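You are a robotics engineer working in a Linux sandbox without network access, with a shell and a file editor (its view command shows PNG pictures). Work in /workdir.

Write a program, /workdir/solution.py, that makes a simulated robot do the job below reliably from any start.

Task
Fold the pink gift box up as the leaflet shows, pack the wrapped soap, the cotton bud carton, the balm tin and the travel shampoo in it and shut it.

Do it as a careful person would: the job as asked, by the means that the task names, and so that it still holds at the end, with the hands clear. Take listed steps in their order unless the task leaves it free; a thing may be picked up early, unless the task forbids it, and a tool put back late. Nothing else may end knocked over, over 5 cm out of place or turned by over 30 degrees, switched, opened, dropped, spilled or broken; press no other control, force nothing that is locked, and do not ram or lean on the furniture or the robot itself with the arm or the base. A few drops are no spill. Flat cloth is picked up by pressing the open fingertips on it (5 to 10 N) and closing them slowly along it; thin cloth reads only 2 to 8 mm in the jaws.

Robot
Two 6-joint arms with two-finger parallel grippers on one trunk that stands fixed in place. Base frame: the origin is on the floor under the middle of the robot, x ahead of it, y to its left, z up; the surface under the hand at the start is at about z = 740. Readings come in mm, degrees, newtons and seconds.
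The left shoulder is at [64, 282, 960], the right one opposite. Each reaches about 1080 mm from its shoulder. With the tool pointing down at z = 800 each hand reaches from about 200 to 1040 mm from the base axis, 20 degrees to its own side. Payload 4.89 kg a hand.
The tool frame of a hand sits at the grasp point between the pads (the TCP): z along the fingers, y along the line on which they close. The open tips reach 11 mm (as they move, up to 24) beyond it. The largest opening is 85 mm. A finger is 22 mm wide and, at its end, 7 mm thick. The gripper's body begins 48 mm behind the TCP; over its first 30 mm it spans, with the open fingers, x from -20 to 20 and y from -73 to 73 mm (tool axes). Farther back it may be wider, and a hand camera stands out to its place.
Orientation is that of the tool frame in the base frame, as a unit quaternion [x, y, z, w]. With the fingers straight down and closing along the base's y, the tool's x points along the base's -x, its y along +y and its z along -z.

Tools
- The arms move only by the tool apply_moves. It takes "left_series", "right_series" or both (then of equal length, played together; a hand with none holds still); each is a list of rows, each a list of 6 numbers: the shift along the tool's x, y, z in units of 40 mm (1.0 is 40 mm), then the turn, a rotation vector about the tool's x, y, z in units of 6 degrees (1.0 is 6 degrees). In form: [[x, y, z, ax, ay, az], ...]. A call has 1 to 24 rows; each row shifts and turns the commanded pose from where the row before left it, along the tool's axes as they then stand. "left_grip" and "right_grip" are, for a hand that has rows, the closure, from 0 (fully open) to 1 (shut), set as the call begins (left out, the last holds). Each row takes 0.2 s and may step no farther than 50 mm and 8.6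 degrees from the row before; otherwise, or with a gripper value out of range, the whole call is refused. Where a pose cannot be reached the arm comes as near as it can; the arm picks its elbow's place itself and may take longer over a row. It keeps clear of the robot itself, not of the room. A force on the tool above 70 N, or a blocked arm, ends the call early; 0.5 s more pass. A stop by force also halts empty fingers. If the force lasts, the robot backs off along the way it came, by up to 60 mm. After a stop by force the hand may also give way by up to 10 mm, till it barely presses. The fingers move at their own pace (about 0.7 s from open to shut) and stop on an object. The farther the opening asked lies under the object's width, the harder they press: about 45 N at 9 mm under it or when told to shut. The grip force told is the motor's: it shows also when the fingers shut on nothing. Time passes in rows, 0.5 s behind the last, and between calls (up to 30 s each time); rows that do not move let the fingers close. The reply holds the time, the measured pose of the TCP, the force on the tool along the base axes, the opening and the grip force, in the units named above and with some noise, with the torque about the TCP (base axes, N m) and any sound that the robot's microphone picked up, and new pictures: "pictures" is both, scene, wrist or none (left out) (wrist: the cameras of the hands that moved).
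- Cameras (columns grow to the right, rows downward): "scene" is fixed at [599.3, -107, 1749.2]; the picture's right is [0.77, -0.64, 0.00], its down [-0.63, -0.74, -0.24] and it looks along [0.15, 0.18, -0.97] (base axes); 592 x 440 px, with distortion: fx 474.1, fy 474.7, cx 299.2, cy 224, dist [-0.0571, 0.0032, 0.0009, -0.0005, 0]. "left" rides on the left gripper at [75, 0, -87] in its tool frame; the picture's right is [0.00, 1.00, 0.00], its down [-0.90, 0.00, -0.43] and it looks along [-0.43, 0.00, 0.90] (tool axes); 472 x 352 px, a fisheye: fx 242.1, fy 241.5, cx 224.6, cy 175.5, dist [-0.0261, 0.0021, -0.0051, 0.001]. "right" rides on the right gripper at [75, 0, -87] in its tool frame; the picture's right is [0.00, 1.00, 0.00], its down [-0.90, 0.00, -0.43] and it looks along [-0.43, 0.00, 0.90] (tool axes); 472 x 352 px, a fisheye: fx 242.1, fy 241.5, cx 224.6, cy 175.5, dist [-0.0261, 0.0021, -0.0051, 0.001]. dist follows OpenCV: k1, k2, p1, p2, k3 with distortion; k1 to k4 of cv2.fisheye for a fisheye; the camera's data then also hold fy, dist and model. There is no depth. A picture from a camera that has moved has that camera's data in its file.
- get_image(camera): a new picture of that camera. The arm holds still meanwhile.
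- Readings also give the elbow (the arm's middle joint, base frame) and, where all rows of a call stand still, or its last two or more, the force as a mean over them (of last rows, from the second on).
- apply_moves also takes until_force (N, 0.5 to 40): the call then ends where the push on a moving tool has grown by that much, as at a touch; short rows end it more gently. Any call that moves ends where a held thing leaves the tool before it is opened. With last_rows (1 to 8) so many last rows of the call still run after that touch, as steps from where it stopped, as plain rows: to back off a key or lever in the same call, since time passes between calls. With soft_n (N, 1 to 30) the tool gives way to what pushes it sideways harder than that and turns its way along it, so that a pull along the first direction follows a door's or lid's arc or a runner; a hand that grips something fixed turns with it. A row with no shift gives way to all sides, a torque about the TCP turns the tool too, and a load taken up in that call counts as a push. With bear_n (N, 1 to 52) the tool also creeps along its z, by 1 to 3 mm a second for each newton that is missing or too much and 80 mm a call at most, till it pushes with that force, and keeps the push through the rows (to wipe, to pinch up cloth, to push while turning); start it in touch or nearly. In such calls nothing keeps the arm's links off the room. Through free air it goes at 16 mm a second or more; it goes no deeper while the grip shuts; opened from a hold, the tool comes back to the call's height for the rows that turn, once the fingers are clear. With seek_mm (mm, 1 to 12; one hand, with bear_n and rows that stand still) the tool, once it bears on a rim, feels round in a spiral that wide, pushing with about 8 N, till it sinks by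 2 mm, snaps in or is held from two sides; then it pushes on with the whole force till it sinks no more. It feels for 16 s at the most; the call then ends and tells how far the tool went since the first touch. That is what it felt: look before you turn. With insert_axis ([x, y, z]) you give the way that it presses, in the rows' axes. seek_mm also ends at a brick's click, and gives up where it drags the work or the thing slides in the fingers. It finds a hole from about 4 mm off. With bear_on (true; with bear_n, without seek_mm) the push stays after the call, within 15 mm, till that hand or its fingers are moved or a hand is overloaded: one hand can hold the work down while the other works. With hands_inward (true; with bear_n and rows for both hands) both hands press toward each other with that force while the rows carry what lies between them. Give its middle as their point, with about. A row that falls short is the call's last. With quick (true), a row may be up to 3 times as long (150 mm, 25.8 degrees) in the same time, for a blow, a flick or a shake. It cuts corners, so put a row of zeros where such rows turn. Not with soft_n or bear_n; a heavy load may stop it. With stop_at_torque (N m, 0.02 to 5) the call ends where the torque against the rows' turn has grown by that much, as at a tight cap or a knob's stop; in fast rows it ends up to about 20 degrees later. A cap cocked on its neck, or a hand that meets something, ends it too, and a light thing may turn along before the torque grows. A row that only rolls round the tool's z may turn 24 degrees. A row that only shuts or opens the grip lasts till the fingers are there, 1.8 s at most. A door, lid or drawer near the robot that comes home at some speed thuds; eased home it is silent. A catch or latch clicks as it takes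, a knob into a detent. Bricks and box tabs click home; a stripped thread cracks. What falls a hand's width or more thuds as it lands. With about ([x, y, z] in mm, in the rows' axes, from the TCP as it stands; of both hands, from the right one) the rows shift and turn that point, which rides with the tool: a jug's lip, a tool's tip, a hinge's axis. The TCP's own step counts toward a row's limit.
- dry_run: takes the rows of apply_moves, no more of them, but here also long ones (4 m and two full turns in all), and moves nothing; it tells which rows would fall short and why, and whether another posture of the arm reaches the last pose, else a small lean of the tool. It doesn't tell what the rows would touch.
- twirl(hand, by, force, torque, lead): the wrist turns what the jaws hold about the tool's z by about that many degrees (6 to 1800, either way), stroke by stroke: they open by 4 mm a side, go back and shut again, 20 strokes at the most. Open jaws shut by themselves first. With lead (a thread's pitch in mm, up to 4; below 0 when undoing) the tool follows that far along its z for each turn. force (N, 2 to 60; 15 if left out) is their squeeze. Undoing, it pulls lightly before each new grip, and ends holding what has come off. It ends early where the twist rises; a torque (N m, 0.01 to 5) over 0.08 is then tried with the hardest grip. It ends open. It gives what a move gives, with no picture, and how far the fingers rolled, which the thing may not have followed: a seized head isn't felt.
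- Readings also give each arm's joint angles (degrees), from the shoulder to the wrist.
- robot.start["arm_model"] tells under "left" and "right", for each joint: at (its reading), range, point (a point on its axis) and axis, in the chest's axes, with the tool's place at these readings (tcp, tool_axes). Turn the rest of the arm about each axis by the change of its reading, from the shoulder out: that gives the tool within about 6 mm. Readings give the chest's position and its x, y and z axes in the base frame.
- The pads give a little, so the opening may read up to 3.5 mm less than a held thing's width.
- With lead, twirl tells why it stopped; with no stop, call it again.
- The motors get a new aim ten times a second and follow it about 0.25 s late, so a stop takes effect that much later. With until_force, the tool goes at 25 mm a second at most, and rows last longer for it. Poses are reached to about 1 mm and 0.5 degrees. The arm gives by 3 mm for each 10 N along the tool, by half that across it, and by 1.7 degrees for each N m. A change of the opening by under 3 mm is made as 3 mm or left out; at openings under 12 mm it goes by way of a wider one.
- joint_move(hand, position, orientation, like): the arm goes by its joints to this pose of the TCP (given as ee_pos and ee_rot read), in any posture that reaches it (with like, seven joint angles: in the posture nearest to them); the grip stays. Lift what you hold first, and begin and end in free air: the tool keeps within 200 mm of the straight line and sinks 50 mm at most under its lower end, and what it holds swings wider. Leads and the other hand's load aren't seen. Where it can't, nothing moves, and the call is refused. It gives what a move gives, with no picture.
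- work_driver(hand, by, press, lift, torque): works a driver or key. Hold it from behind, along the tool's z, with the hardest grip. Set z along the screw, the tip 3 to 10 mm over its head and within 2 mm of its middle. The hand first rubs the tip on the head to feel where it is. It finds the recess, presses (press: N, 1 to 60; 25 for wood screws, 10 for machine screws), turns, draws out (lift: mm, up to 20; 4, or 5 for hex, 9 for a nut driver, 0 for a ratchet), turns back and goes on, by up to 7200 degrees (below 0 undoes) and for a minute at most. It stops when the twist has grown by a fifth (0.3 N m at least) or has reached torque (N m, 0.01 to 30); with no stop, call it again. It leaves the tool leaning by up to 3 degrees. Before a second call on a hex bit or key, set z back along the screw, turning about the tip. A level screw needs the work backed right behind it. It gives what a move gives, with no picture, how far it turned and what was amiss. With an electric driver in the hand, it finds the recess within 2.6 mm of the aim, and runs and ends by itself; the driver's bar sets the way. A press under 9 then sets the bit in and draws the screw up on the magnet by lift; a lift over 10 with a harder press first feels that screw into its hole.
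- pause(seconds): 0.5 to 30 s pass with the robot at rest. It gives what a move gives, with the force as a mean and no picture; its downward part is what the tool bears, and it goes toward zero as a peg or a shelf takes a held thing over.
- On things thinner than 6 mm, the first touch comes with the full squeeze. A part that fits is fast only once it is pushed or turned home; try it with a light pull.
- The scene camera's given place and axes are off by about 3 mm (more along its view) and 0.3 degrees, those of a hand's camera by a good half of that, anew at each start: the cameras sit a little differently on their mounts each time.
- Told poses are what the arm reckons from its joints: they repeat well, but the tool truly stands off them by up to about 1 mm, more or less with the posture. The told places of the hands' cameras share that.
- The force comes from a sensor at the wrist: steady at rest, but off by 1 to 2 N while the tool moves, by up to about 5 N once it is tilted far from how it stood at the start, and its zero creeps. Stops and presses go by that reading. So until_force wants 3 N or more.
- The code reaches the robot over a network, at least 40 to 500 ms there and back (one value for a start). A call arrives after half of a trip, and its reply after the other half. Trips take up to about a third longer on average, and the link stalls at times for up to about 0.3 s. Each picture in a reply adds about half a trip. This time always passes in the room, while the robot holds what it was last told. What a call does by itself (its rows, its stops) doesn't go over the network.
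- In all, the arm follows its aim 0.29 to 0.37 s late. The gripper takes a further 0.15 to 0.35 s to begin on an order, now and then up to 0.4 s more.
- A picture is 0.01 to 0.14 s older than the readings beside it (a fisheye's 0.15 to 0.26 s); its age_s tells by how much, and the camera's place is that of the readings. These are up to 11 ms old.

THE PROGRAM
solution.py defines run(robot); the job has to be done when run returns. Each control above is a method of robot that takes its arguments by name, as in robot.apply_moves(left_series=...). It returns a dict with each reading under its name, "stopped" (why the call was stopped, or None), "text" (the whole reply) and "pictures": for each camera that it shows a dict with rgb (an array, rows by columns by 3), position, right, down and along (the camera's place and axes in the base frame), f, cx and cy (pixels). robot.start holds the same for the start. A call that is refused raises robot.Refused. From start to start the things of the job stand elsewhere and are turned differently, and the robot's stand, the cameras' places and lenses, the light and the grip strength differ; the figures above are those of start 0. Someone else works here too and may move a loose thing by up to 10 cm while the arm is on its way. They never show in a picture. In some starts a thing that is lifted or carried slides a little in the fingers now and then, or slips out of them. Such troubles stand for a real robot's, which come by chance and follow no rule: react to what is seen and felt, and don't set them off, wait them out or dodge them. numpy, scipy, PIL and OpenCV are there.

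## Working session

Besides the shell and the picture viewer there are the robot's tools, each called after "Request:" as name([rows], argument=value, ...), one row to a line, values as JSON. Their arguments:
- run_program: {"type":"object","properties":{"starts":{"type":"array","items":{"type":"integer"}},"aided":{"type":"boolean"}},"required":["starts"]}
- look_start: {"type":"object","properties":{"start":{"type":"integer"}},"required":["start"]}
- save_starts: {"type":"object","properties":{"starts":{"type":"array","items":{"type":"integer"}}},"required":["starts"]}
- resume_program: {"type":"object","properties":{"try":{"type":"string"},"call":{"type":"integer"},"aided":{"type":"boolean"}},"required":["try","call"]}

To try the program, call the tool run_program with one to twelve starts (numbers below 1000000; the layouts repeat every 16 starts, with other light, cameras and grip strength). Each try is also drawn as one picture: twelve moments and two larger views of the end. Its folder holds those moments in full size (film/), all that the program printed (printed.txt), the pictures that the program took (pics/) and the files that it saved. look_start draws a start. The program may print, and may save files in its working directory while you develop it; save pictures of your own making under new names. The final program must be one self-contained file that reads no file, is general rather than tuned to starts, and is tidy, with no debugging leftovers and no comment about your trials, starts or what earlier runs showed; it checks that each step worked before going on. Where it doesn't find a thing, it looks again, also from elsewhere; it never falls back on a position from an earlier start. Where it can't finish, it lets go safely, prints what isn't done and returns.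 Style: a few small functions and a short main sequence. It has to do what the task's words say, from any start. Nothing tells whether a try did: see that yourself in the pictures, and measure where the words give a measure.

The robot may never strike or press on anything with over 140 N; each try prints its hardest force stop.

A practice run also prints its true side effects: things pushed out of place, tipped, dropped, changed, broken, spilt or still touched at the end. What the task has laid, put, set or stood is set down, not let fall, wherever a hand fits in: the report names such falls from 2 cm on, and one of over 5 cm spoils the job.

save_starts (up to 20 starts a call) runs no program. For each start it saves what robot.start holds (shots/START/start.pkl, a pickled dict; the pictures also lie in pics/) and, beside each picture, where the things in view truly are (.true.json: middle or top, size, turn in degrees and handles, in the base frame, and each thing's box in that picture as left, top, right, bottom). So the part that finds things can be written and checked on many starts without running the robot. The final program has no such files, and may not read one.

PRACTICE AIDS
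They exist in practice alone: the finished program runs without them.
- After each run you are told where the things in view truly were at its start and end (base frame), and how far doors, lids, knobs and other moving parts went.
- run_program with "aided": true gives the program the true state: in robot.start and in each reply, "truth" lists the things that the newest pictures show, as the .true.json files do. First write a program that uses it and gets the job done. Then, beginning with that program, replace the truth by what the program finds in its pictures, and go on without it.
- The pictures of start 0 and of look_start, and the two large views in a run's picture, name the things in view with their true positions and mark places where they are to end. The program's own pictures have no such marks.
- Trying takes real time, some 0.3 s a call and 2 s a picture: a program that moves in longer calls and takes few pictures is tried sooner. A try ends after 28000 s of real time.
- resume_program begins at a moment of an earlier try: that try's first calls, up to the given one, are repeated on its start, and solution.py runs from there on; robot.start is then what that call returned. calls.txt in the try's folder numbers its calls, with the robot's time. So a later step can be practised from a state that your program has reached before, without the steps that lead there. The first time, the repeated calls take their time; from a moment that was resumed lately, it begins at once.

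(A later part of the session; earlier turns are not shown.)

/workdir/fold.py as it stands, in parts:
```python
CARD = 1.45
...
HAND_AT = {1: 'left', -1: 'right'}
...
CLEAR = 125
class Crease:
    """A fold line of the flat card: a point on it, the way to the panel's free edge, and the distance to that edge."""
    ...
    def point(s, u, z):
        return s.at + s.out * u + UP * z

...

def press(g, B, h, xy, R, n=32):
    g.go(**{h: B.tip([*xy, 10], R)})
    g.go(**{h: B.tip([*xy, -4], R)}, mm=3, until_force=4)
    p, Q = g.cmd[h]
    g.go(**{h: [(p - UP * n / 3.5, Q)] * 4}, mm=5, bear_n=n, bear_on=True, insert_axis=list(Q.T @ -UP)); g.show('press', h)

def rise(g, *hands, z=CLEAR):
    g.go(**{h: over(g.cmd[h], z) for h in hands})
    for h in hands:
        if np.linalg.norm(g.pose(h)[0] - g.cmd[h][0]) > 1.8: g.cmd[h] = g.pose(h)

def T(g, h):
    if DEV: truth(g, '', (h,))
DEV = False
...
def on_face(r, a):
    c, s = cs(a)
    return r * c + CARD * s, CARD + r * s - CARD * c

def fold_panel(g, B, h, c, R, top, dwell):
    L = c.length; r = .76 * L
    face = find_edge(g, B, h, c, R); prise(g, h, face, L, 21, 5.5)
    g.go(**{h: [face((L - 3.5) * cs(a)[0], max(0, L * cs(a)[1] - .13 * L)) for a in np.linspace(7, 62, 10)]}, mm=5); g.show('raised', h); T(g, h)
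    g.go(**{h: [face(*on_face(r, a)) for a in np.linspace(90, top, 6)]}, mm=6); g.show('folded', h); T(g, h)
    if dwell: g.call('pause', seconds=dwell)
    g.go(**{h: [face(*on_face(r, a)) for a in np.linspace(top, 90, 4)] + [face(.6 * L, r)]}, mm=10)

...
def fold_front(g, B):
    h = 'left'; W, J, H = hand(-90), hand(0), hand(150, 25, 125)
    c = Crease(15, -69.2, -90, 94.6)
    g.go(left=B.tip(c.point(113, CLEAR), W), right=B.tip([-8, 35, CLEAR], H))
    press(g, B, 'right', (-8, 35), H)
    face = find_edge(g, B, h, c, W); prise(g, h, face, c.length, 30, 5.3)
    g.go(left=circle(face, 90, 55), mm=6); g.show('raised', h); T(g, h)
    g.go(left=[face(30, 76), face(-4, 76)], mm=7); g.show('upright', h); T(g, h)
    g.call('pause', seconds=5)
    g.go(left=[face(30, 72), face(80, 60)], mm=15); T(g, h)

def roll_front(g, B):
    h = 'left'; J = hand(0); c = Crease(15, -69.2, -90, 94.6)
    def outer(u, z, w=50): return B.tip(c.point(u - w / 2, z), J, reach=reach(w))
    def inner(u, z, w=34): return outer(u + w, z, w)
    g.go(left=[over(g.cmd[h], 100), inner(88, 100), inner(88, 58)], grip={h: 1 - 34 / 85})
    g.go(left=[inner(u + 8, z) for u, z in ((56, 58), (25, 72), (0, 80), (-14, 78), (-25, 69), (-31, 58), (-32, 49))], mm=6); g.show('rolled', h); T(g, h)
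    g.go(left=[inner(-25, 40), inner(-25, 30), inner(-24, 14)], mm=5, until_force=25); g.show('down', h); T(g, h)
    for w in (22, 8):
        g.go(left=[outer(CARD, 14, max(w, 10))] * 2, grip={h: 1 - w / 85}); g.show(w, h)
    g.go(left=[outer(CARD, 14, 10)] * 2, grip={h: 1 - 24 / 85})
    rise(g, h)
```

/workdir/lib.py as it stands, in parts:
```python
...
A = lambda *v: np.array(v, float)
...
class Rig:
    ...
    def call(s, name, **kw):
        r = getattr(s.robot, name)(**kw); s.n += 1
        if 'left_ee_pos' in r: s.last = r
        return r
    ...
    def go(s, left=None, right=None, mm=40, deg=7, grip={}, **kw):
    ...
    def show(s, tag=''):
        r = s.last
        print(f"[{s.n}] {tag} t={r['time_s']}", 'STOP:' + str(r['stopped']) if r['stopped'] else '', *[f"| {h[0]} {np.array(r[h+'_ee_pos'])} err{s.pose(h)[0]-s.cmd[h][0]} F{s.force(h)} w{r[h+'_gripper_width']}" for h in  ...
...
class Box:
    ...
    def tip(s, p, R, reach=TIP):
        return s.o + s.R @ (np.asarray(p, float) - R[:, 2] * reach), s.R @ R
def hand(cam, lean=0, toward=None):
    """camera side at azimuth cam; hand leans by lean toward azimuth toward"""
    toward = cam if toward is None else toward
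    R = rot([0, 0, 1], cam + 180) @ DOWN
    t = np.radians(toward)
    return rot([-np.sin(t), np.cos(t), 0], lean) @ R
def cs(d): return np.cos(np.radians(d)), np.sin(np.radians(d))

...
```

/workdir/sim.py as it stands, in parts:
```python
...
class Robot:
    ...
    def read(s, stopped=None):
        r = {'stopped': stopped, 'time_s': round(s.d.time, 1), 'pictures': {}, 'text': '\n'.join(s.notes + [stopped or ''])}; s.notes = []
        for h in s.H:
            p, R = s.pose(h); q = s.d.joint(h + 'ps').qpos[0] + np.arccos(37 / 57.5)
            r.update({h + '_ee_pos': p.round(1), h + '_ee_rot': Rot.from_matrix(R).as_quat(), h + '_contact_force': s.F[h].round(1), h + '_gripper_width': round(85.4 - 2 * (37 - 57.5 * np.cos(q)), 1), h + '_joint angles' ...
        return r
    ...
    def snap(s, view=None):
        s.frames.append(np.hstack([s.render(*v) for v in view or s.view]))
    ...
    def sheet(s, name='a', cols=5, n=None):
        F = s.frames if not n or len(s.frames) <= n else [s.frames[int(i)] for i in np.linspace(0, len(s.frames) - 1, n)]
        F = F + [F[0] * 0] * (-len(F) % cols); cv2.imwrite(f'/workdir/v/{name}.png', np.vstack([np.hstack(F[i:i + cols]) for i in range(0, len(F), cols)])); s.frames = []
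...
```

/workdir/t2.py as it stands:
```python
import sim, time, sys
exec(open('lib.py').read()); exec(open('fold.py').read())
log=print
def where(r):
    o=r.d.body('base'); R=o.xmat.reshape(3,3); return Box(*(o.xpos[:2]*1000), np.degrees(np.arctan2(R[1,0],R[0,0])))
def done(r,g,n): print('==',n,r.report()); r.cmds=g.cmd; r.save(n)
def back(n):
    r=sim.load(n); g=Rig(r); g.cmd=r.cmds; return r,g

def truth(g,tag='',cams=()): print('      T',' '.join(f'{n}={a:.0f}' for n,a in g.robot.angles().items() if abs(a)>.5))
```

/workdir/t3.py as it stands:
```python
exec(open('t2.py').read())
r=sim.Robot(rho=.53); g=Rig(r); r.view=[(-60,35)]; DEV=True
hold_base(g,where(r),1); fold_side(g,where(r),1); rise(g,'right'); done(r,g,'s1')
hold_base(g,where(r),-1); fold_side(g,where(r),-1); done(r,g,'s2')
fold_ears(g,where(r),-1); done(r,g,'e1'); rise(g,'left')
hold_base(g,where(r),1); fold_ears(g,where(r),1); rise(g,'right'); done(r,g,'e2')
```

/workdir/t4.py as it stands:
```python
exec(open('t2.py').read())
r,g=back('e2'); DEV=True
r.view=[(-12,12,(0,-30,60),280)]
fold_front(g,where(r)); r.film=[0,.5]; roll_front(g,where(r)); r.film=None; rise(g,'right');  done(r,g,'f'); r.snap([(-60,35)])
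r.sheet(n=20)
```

View /workdir/v/a.png

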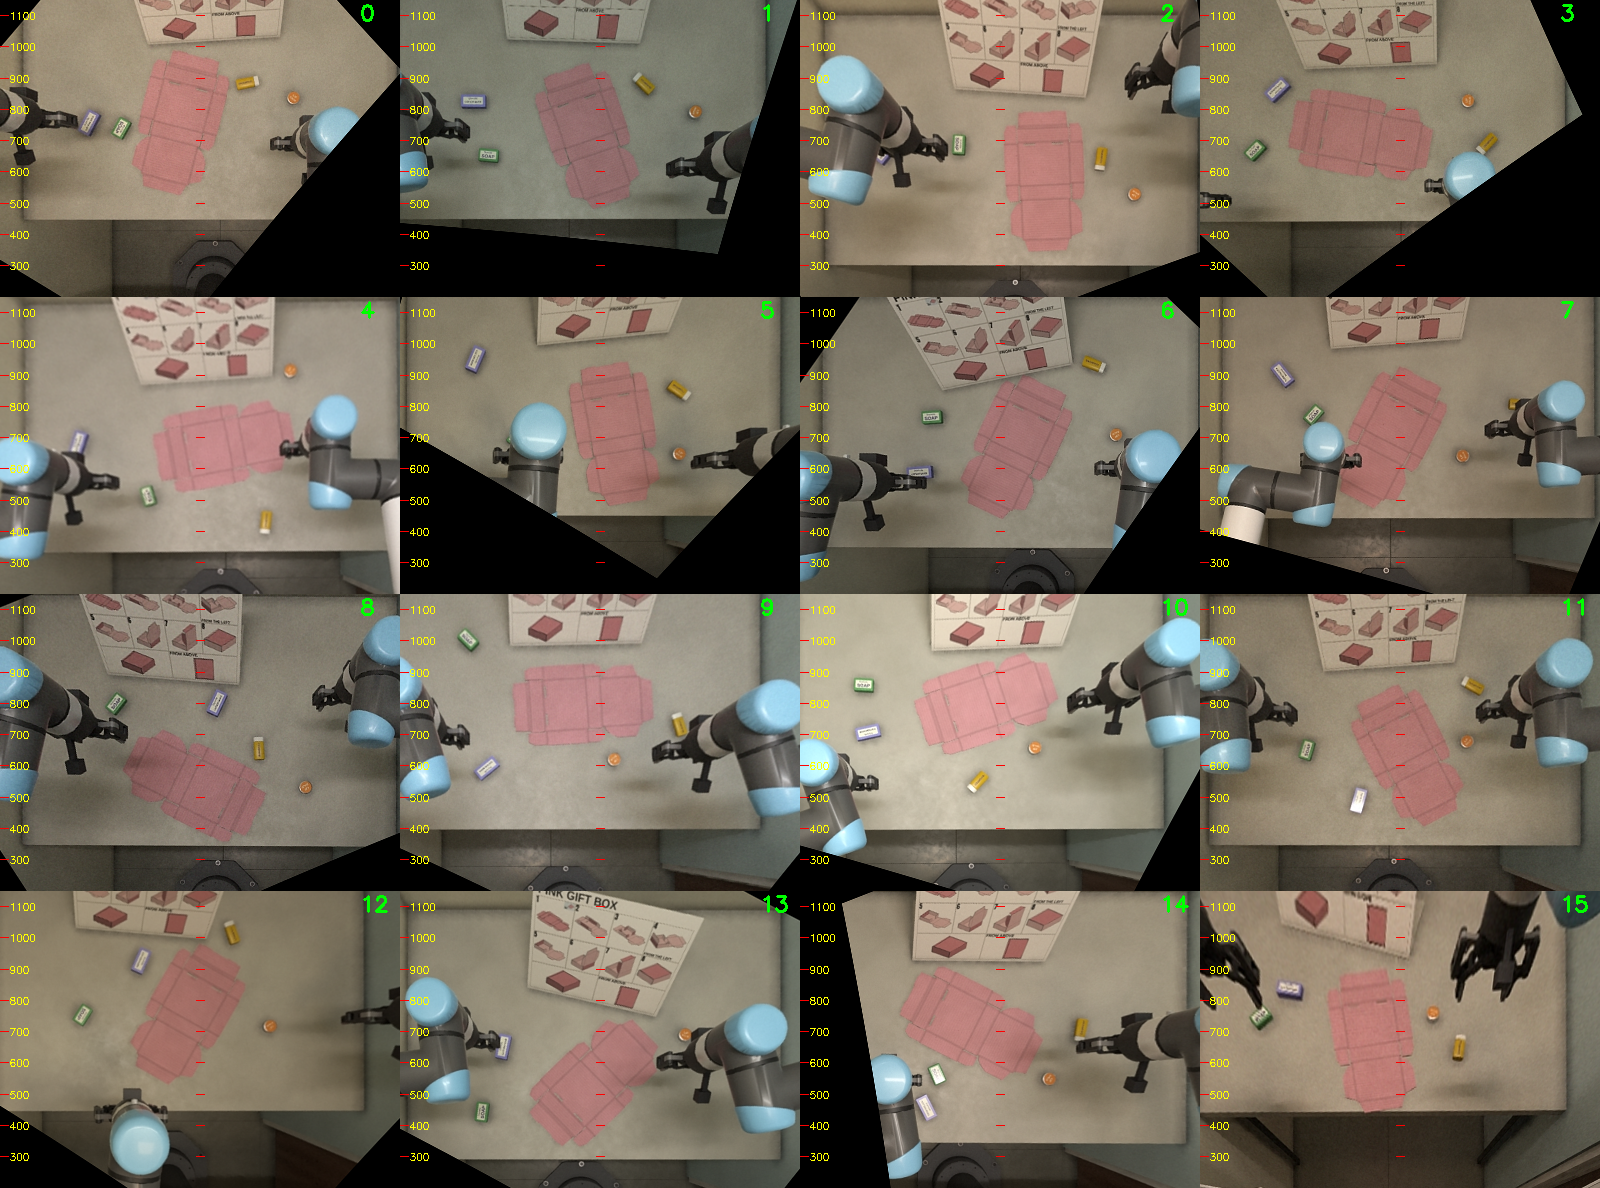

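```bash
cd /workdir
python - <<'EOF'
s=open('fold.py').read()
s=s.replace("h = 'left'; W, J, H = hand(-90), hand(0), hand(150, 25, 125)","h = 'left'; W, H = hand(90), hand(150, 25, 125)")
a=s.index("    for w in (22, 8):")
s=s[:a]+'''    g.go(left=[outer(CARD, 14, 24)] * 2, grip={h: 1 - 22 / 85}); g.show(22, h)
    g.go(left=[outer(CARD, z, w) for z, w in ((14, 22), (15, 20), (16, 18), (17, 15), (18, 12), (20, 10), (20, 10))], grip={h: 1 - 6 / 85}); g.show('pinch', h); T(g, h)
    g.go(left=[outer(CARD, 14, 10)] * 2); g.show('pinch', h); T(g, h)
    g.go(left=[outer(CARD, 14, 10)] * 2, grip={h: 1 - 24 / 85})
    rise(g, h)

def find_free_edge(g, B, h, c, R, depth=10):
    """Feel for a panel's edge that overhangs the table. Returns the placer of the finger's face."""
    L = c.length
    g.go(**{h: [B.tip(c.point(L + 20, 10), R), B.tip(c.point(L + 20, -depth), R)]})
    g.go(**{h: B.tip(c.point(L, -depth), R)}, mm=1.5, until_force=3.5)
    edge = (B.R.T @ (g.cmd[h][0] - B.tip(c.point(L, 0), R)[0])) @ c.out; log(f'edge {edge - 11:.1f}')
    return lambda u, z: B.tip(c.point(u + edge, z), R)

def raise_back(g, B):
    h = 'right'; W, H = hand(90), hand(-45, 25); c = Crease(-40, 69.1, 90, 210)
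    g.go(left=B.tip([30, 0, CLEAR], H), right=B.tip(c.point(230, CLEAR), W), grip={'left': 1, 'right': 1})
    press(g, B, 'left', (30, 0), H)
    face = find_free_edge(g, B, h, c, W)
    at = lambda a, r=207.5: face(r * cs(a)[0], r * cs(a)[1] - 10 - a / 11)
    g.go(right=[at(a) for a in np.linspace(0, 40, 14)], mm=12); g.show('raised', h); T(g, h)
    g.go(right=[at(a) for a in np.linspace(45, 93, 11)], mm=20); g.show('upright', h); T(g, h)
    g.go(right=[at(a, 212) for a in np.linspace(85, 30, 8)] + [at(30, 230), face(200, 175)], mm=30); T(g, h)

def hold_lid(g, B, s):
    """The hand across from side s presses the lid flat."""
    h = HAND_AT[-s]; H = hand(90 + 90 * s, 25)
    g.go(**{h: B.tip([-25 * s, 160, 175 if s > 0 else 60], H)})
    press(g, B, h, (-25 * s, 160), H)

def fold_flap(g, B):
    h = 'left'; W = hand(90); c = Crease(15, 242.1, 90, 37); L = c.length
    g.go(left=[B.tip([130, 300, 170], W), B.tip(c.point(L + 20, 60), W)])
    face = find_free_edge(g, B, h, c, W, 6)
    g.go(left=[face((L - 4.5) * cs(a)[0], L * cs(a)[1] - 6) for a in np.linspace(0, 62, 11)], mm=5); g.show('raised', h); T(g, h)
    g.go(left=[face(*on_face(28, a)) for a in (90, 104)], mm=6); g.show('folded', h); T(g, h)
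    g.go(left=[face(L + 5, 28), face(L + 5, 70)], mm=15); T(g, h)
    g.go(left=B.tip([135, 300, 70], hand(0)))

def fold_wing(g, B, s):
    h = HAND_AT[s]; az = 90 - 90 * s; c = Crease(77 * s, 176, az, 36.3)
    g.go(**{h: B.tip(c.point(c.length + 18, 70), hand(az))})
    fold_panel(g, B, h, c, hand(az), 160, 8); T(g, h)
    rise(g, h, z=70)

def fold_lid(g, B):
    raise_back(g, B); hold_lid(g, B, 1); rise(g, 'left', z=170); T(g, 'left')
    fold_flap(g, B); fold_wing(g, B, 1)
    hold_lid(g, B, -1); rise(g, 'right', z=70); fold_wing(g, B, -1)
    H = hand(180, 15)
    g.go(right=[B.tip([-130, 100, 170], H), B.tip([-30, 0, 170], H)]); press(g, B, 'right', (-30, 0), H, 15)
    rise(g, 'left', z=190); rise(g, 'right', z=190)

def shut(g, B):
    H, W = hand(-90, 35), hand(90); lean = 35
    on = (25, -66 + 11 * cs(lean)[0]); top = 48 + 11 * cs(lean)[1]
    g.go(left=B.tip([*on, 150], H), right=B.tip([-35, 280, 190], W), grip={'left': 1, 'right': 1})
    press(g, B, 'left', on, H, 25, top); T(g, 'left')
    back = Crease(-35, 69.1 + 11, 90, 173); face = lambda u, z: B.tip(back.point(u, z), W)
    g.go(right=[face(195, 190), face(195, 40)])
    g.go(right=[face(170 * cs(a)[0], 170 * cs(a)[1] - 12) for a in np.linspace(20, 90, 12)], mm=20); g.show('upright'); T(g, 'right')
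    def lid(e, r=108):
        u, z = on_face(r, 180 - e); return face(u, z + 45)
    g.go(right=[lid(e) for e in np.linspace(90, 40, 8)], mm=14); g.show(40); T(g, 'right')
    for e in (25, 19, 12):
        g.go(right=lid(e, 100), mm=8); g.show(e); T(g, 'right')
    p, R = g.cmd['left']; g.go(left=[(p + A(0, 0, 12), R), (p - R[:, 2] * 80 + A(0, 0, 12), R)]); T(g, 'right')
    g.go(right=lid(-1.5, 100), mm=5); g.show('home'); T(g, 'right')
    g.call('pause', seconds=8)
    rise(g, 'right', z=150); T(g, 'right')
'''
s=s.replace('''def press(g, B, h, xy, R, n=32):
    g.go(**{h: B.tip([*xy, 10], R)})
    g.go(**{h: B.tip([*xy, -4], R)}, mm=3, until_force=4)''','''def press(g, B, h, xy, R, n=32, z=6):
    g.go(**{h: B.tip([*xy, z + 6], R)}, mm=20)
    g.go(**{h: B.tip([*xy, z - 10], R)}, mm=3, until_force=4)''')
open('fold.py','w').write(s)
EOF
sed -i 's/sim.Robot(rho=.53)/sim.Robot(x=620,rho=.53)/' t3.py; python t3.py >/dev/null
cat > t5.py <<'EOF'
exec(open('t2.py').read())
r,g=back('f'); DEV=True
r.view=[(25,25,(0,110,70),460)]; r.film=[0,1.5]
fold_lid(g,where(r)); r.film=None; done(r,g,'l'); r.snap()
r.sheet(n=20)
EOF
python t4.py | cut -c1-250 | tail -7;  python t5.py | cut -c1-250 | sed 's/R=.. L=.. Rbe=.. Lbe=.. Rfe=.. Lfe=.. front=.. top=.. inner=..//'
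```

```text
[20] 22 | l e[ 0.6 -0.1  1.3] F[ 2.2 -0.1  3.8] w23.3 
[21] pinch | l e[-0.4  0.  -2.9] F[-3.5  0.7 -7.7] w9.6 sound: click 
      T R=91 L=90 Rbe=98 Lbe=97 Rfe=90 Lfe=90 front=89 top=95 inner=85 back=1
[22] pinch | l e[-0.2  0.   1.3] F[-3.2  0.3  3.4] w9.6 
      T R=91 L=90 Rbe=98 Lbe=97 Rfe=90 Lfe=90 front=89 top=96 inner=85
== f t=147 box [615.4  -2.2 741.5] yaw 90.7 tilt 0 R=91/159 L=90/159 Rbe=98/167 Lbe=97/165 Rfe=90/151 Lfe=90/149 front=89/90 top=95/100 inner=84/85
      r_pad>base:57 l_pad>table:2 l_pad>inner:10 l_back>inner:3 l_pad>front:18 {'x': 165, 'z': 72, 'q6': 71, 'gap': 36}
[4] press | l e[0.2 0.1 9. ] F[-3.7 -3.8 31.8] 
edge -0.3
[7] raised | r e[-0.8  0.4  0.5] F[-3.4  1.6  1.3] 
      T  back=11 lid=34 flap=3
[8] upright | r e[-0.  -0.  -0.1] F[0. 0. 0.] 
      T  back=3 lid=30 flap=1
      T  back=3 lid=30 flap=1
[13] press | r e[ 0.  -0.2  7.6] F[-0.2  4.8 34.1] 
      T  back=2 lid=26
edge -2.3
[18] raised | l e[-1.7 -0.2  1.4] F[-7.1 -0.7  3.8] 
      T  back=2 lid=25 flap=62
[19] folded | l e[-0.9 -0.3  1. ] F[-3.6 -0.6  3. ] 
      T  back=2 lid=26 flap=98
      T  back=2 lid=26 flap=58
floor -0.3 edge -0.2
[27] bite | l e[-0.3  4.4 -0.2] F[-2.3 19.8  0.4] 
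      T  back=3 lid=25 Rw=17 flap=58
      T  back=2 lid=26 Rw=5 flap=58
[29] raised | l e[-0.1  1.4  1.3] F[-0.4  5.9  3.7] 
      T  back=3 lid=25 Rw=63 flap=58
[30] folded | l e[-0.2 -0.1  1.6] F[-0.9 -0.1  4.4] 
      T  back=3 lid=25 Rw=157 flap=58
      T  back=2 lid=26 Rw=93 flap=58
[37] press | l e[0.  0.5 8.9] F[ 0.3 -4.  29.9] 
floor -0.3 edge -0.4
[44] bite | r e[-0.1  0.1  0.1] F[0. 0. 0.] 
      T  back=3 lid=28 Rw=92 flap=57
      T  back=3 lid=28 Rw=92 flap=57
[46] raised | r e[-0.   0.   0.1] F[0. 0. 0.] 
      T  back=3 lid=28 Rw=92 flap=57
[47] folded | r e[-0.1 -0.   0.1] F[0. 0. 0.] 
      T  back=3 lid=28 Rw=92 flap=57
      T  back=3 lid=28 Rw=92 flap=57
[54] press | r e[0.  0.  3.5] F[ 0.1  1.9 14.5] 
== l t=237 box [626.9  17.4 741.6] yaw 95.8 tilt 0 R=91/159 L=90/159 Rbe=97/167 Lbe=96/165 Rfe=90/151 Lfe=90/149 front=89/90 top=95/100 inner=84/85 back=2/15 lid=28/57 Rw=92/157 Lw=0/8 flap=57/98
      l_pad>base:11 r_pad>flap:5 r_pad>lid:17 l_pad>flap:9 l_pad>table:2 l_pad>Rw:13 l_pad>lid:36 r_pad>table:1 r_pad>Lw:12 r_pad>base:5 r_link>L:10 {'x': -46, 'z': 73, 'q6': 66, 'gap': 15}
```

View /workdir/v/a.png

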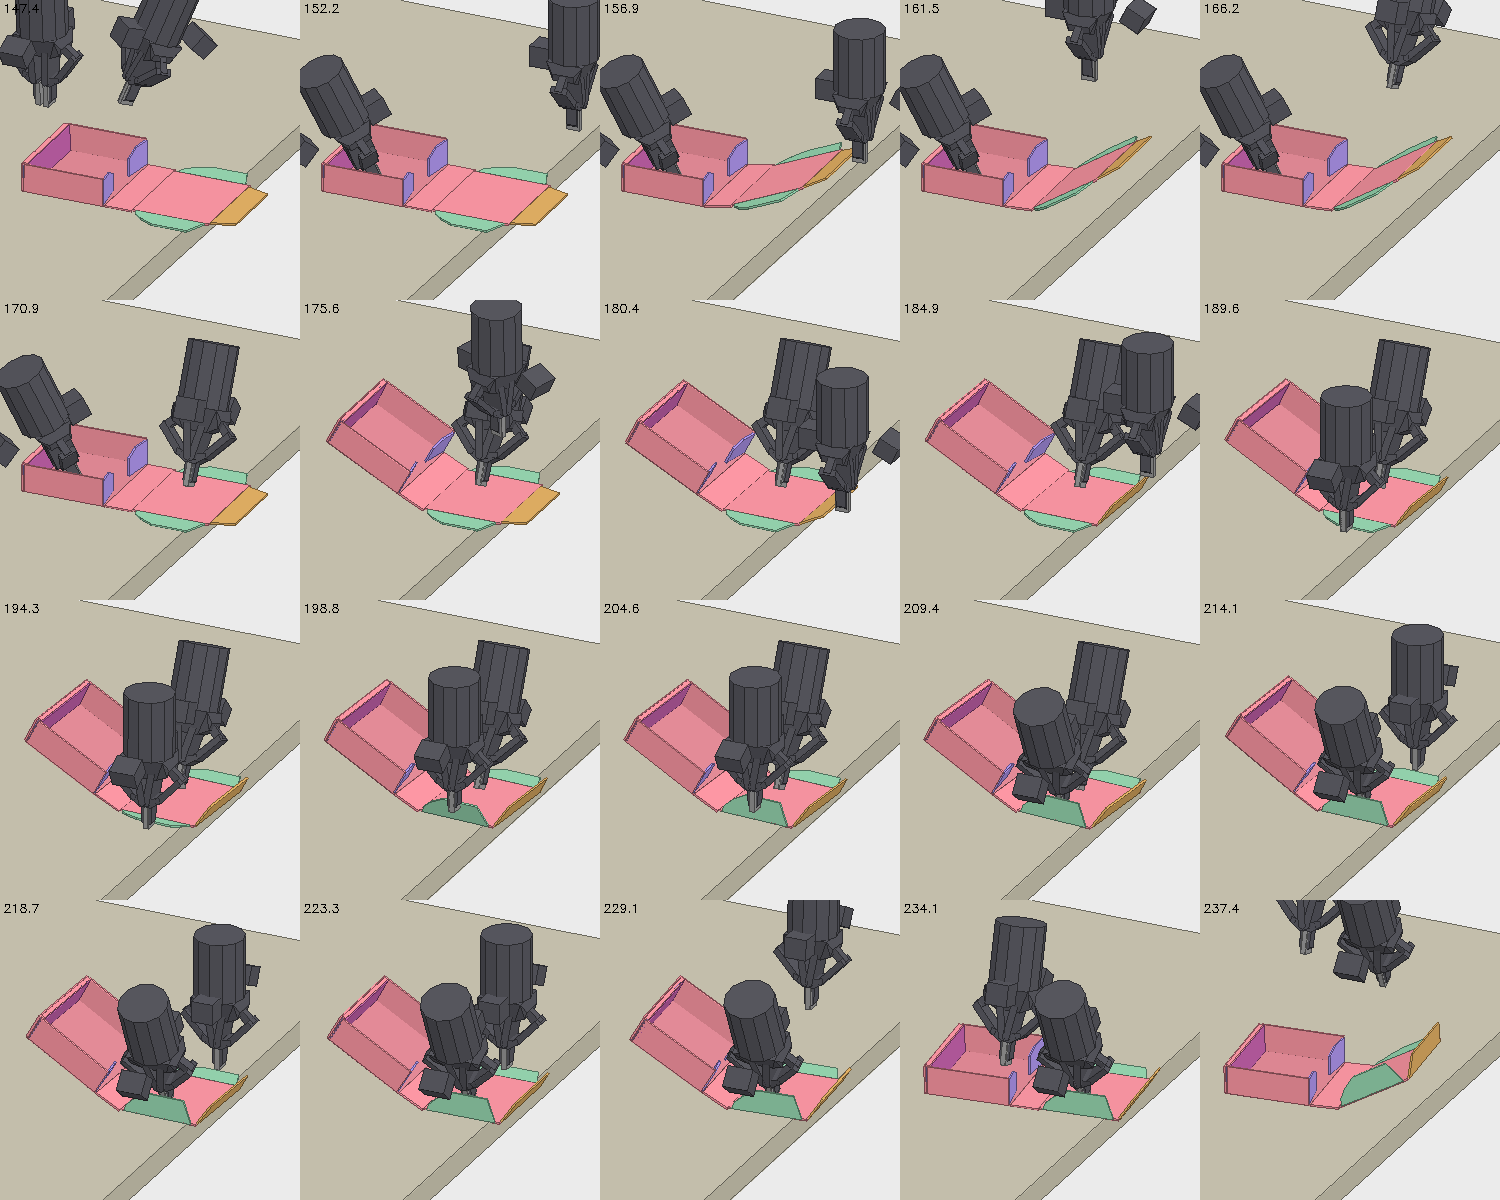

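```bash
cd /workdir && python - <<'EOF'
s=open('fold.py').read()
s=s.replace("face = find_free_edge(g, B, h, c, W)\n    at = lambda a, r=207.5: face(r * cs(a)[0], r * cs(a)[1] - 10 - a / 11)",
"face = find_free_edge(g, B, h, c, W, 28)\n    at = lambda a, r=208.5: face(r * cs(a)[0], r * cs(a)[1] - np.interp(a, (0, 35, 90), (28, 12, 22)))")
s=s.replace("H = hand(90 + 90 * s, 25)\n    g.go(**{h: B.tip([-25 * s, 160, 175 if s > 0 else 60], H)})\n    press(g, B, h, (-25 * s, 160), H)",
"H = hand(90 + 60 * s, 30, 90 + 90 * s)\n    g.go(**{h: B.tip([-20 * s, 162, 175 if s > 0 else 70], H)})\n    press(g, B, h, (-20 * s, 162), H, 38, 9)")
s=s.replace("Crease(77 * s, 176,","Crease(77 * s, 167,").replace("Crease(15, 242.1","Crease(0, 242.1")
s=s.replace("H = hand(180, 15)\n    g.go(right=[B.tip([-130, 100, 170], H), B.tip([-30, 0, 170], H)]); press(g, B, 'right', (-30, 0), H, 15)","H = hand(180)\n    g.go(right=[B.tip([-130, 160, 150], H), B.tip([-15, 10, 150], H)]); press(g, B, 'right', (-15, 10), H, 15)")
open('fold.py','w').write(s)
s=open('t2.py').read()
s=s.replace("if abs(a)>.5))","if abs(a)>.5),'gap',g.robot.worst.pop('gap',0))")
open('t2.py','w').write(s)
EOF
cat > t6.py <<'EOF'
exec(open('t2.py').read())
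r,g=back('l'); DEV=True
r.m.body('base').mass[:]+=.11
r.view=[(8,12,(0,40,90),380)]; r.film=[0,.7]
shut(g,where(r)); r.film=None; done(r,g,'z'); r.snap()
r.sheet(n=15)
EOF
F='s/R=.. L=.. Rbe=.. Lbe=.. Rfe=.. Lfe=.. front=.. top=.. inner=..//'; python t5.py | cut -c1-250 | sed "$F"; python t6.py | cut -c1-250 | sed "$F"
```

```text
[4] press | l e[0.2 0.1 9. ] F[-3.7 -3.8 31.8] 
edge -0.3
[8] raised | r e[-1.2  0.4  0.9] F[-4.5  1.8  2.2] 
      T  back=21 lid=23 flap=3 gap 61
[9] upright | r e[ 0.  -0.   0.1] F[0. 0. 0.] 
      T  back=14 lid=33 flap=1 gap 68
      T  back=14 lid=35 flap=-1 gap 76
[14] press | r e[ 0.1 -0.6  9.5] F[ 0.3  5.9 38.1] 
      T  back=14 lid=32 gap 157
edge -2.6
[20] raised | l e[-1.7 -0.4  1.4] F[-6.9 -1.6  4. ] 
      T  back=13 lid=30 flap=63 gap 23
[21] folded | l e[-1.  -0.4  0.9] F[-4.8  1.9 -1.6] 
      T  back=13 lid=31 flap=100 gap 7
      T  back=13 lid=31 flap=59 gap 16
floor -0.3 edge -0.5
[29] bite | l e[-0.   4.9  0.2] F[-0.1 20.1  0.8] 
      T  back=14 lid=31 Rw=18 flap=59 gap 75
      T  back=13 lid=31 Rw=7 flap=59 gap 111
[31] raised | l e[-0.1  1.3  1.1] F[-0.4  5.4  3.2] 
      T  back=14 lid=31 Rw=65 flap=59 gap 104
[32] folded | l e[-0.4  0.   1.5] F[-1.5  0.5  4. ] 
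      T  back=13 lid=31 Rw=157 flap=59 gap 63
      T  back=13 lid=31 Rw=93 flap=59 gap 63
[39] press | l e[ 0.1  0.8 10.5] F[ 0.7 -4.6 38. ] 
floor -0.3 edge -0.8
[46] bite | r e[0.  0.1 0.1] F[0. 0. 0.] 
      T  back=14 lid=33 Rw=93 flap=58 gap 41
      T  back=14 lid=33 Rw=93 flap=58 gap 110
[48] raised | r e[-0.   0.   0.1] F[0. 0. 0.] 
      T  back=13 lid=33 Rw=93 flap=58 gap 103
[49] folded | r e[-0.1  0.1  0.1] F[0. 0. 0.] 
      T  back=14 lid=33 Rw=93 flap=58 gap 62
      T  back=14 lid=33 Rw=93 flap=58 gap 62
[56] press | r e[ 0.5  0.1 -2.6] F[ 1.8  0.8 12.4] 
== l t=241 box [627.5  28.7 741.6] yaw 99.6 tilt 0 R=91/159 L=90/159 Rbe=97/167 Lbe=95/165 Rfe=90/151 Lfe=90/149 front=89/90 top=95/100 inner=83/85 back=13/27 lid=31/66 Rw=93/158 Lw=0/10 flap=57/100
      l_pad>base:22 r_pad>flap:11 r_pad>lid:46 l_pad>flap:12 l_pad>table:3 l_pad>Rw:17 l_pad>lid:74 r_pad>table:3 r_pad>Lw:12 r_pad>base:6 {'x': -46, 'z': 62, 'q6': 61, 'gap': 71}
[4] press | l e[0.3 0.3 6.7] F[-4.3  0.3 27.4] 
      T  back=14 lid=31 Rw=93 flap=57 gap 36
[6] upright | l e[0.5 0.7 6.7] F[-3.6  2.1 27.7] | r e[-0.2  0.1  0.2] F[-0.8  0.3  0.6] 
      T  back=20 lid=77 Rw=93 flap=59 gap 118
[7] 40 | l e[0.2 0.8 6.6] F[-4.2  2.1 22. ] | r e[-0.1  0.1 -0.1] F[0. 0. 0.] 
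      T  back=13 lid=45 Rw=93 flap=59 gap 56
[8] 25 | l e[0.2 0.8 6.6] F[-4.3  2.4 23.4] | r e[-0.1 -0.  -0. ] F[0. 0. 0.] 
      T  back=13 lid=45 Rw=93 flap=59 gap 51
[9] 19 | l e[0.2 0.8 6.6] F[-4.2  2.3 22.1] | r e[ 0.   0.  -0.1] F[0. 0. 0.] 
      T  back=13 lid=45 Rw=93 flap=59 gap 49
[10] 12 | l e[0.2 0.8 6.7] F[-4.3  2.4 22.6] | r e[-0.1  0.  -0.1] F[0. 0. 0.] 
      T  back=13 lid=45 Rw=93 flap=59 gap 47
      T  back=13 lid=45 Rw=93 flap=59 gap 47
[12] home | l e[0.7 0.9 6.4] F[0. 0. 0.] | r e[-0.   0.  -0.1] F[0. 0. 0.] 
      T  back=13 lid=45 Rw=93 flap=59 gap 71
      T  back=13 lid=45 Rw=93 flap=59 gap 72
== z t=261 box [627.5  29.2 741.6] yaw 99.5 tilt 0 R=91/159 L=90/159 Rbe=97/167 Lbe=95/165 Rfe=90/151 Lfe=90/149 front=89/90 top=97/100 inner=81/85 back=13/27 lid=45/90 Rw=93/158 Lw=0/10 flap=59/100
      l_plug>right_plug:82 l_pad>top:13 r_link>flap:0 r_pad>lid:1 r_pad>flap:1 {'x': 22, 'z': 110, 'q6': 57}
```

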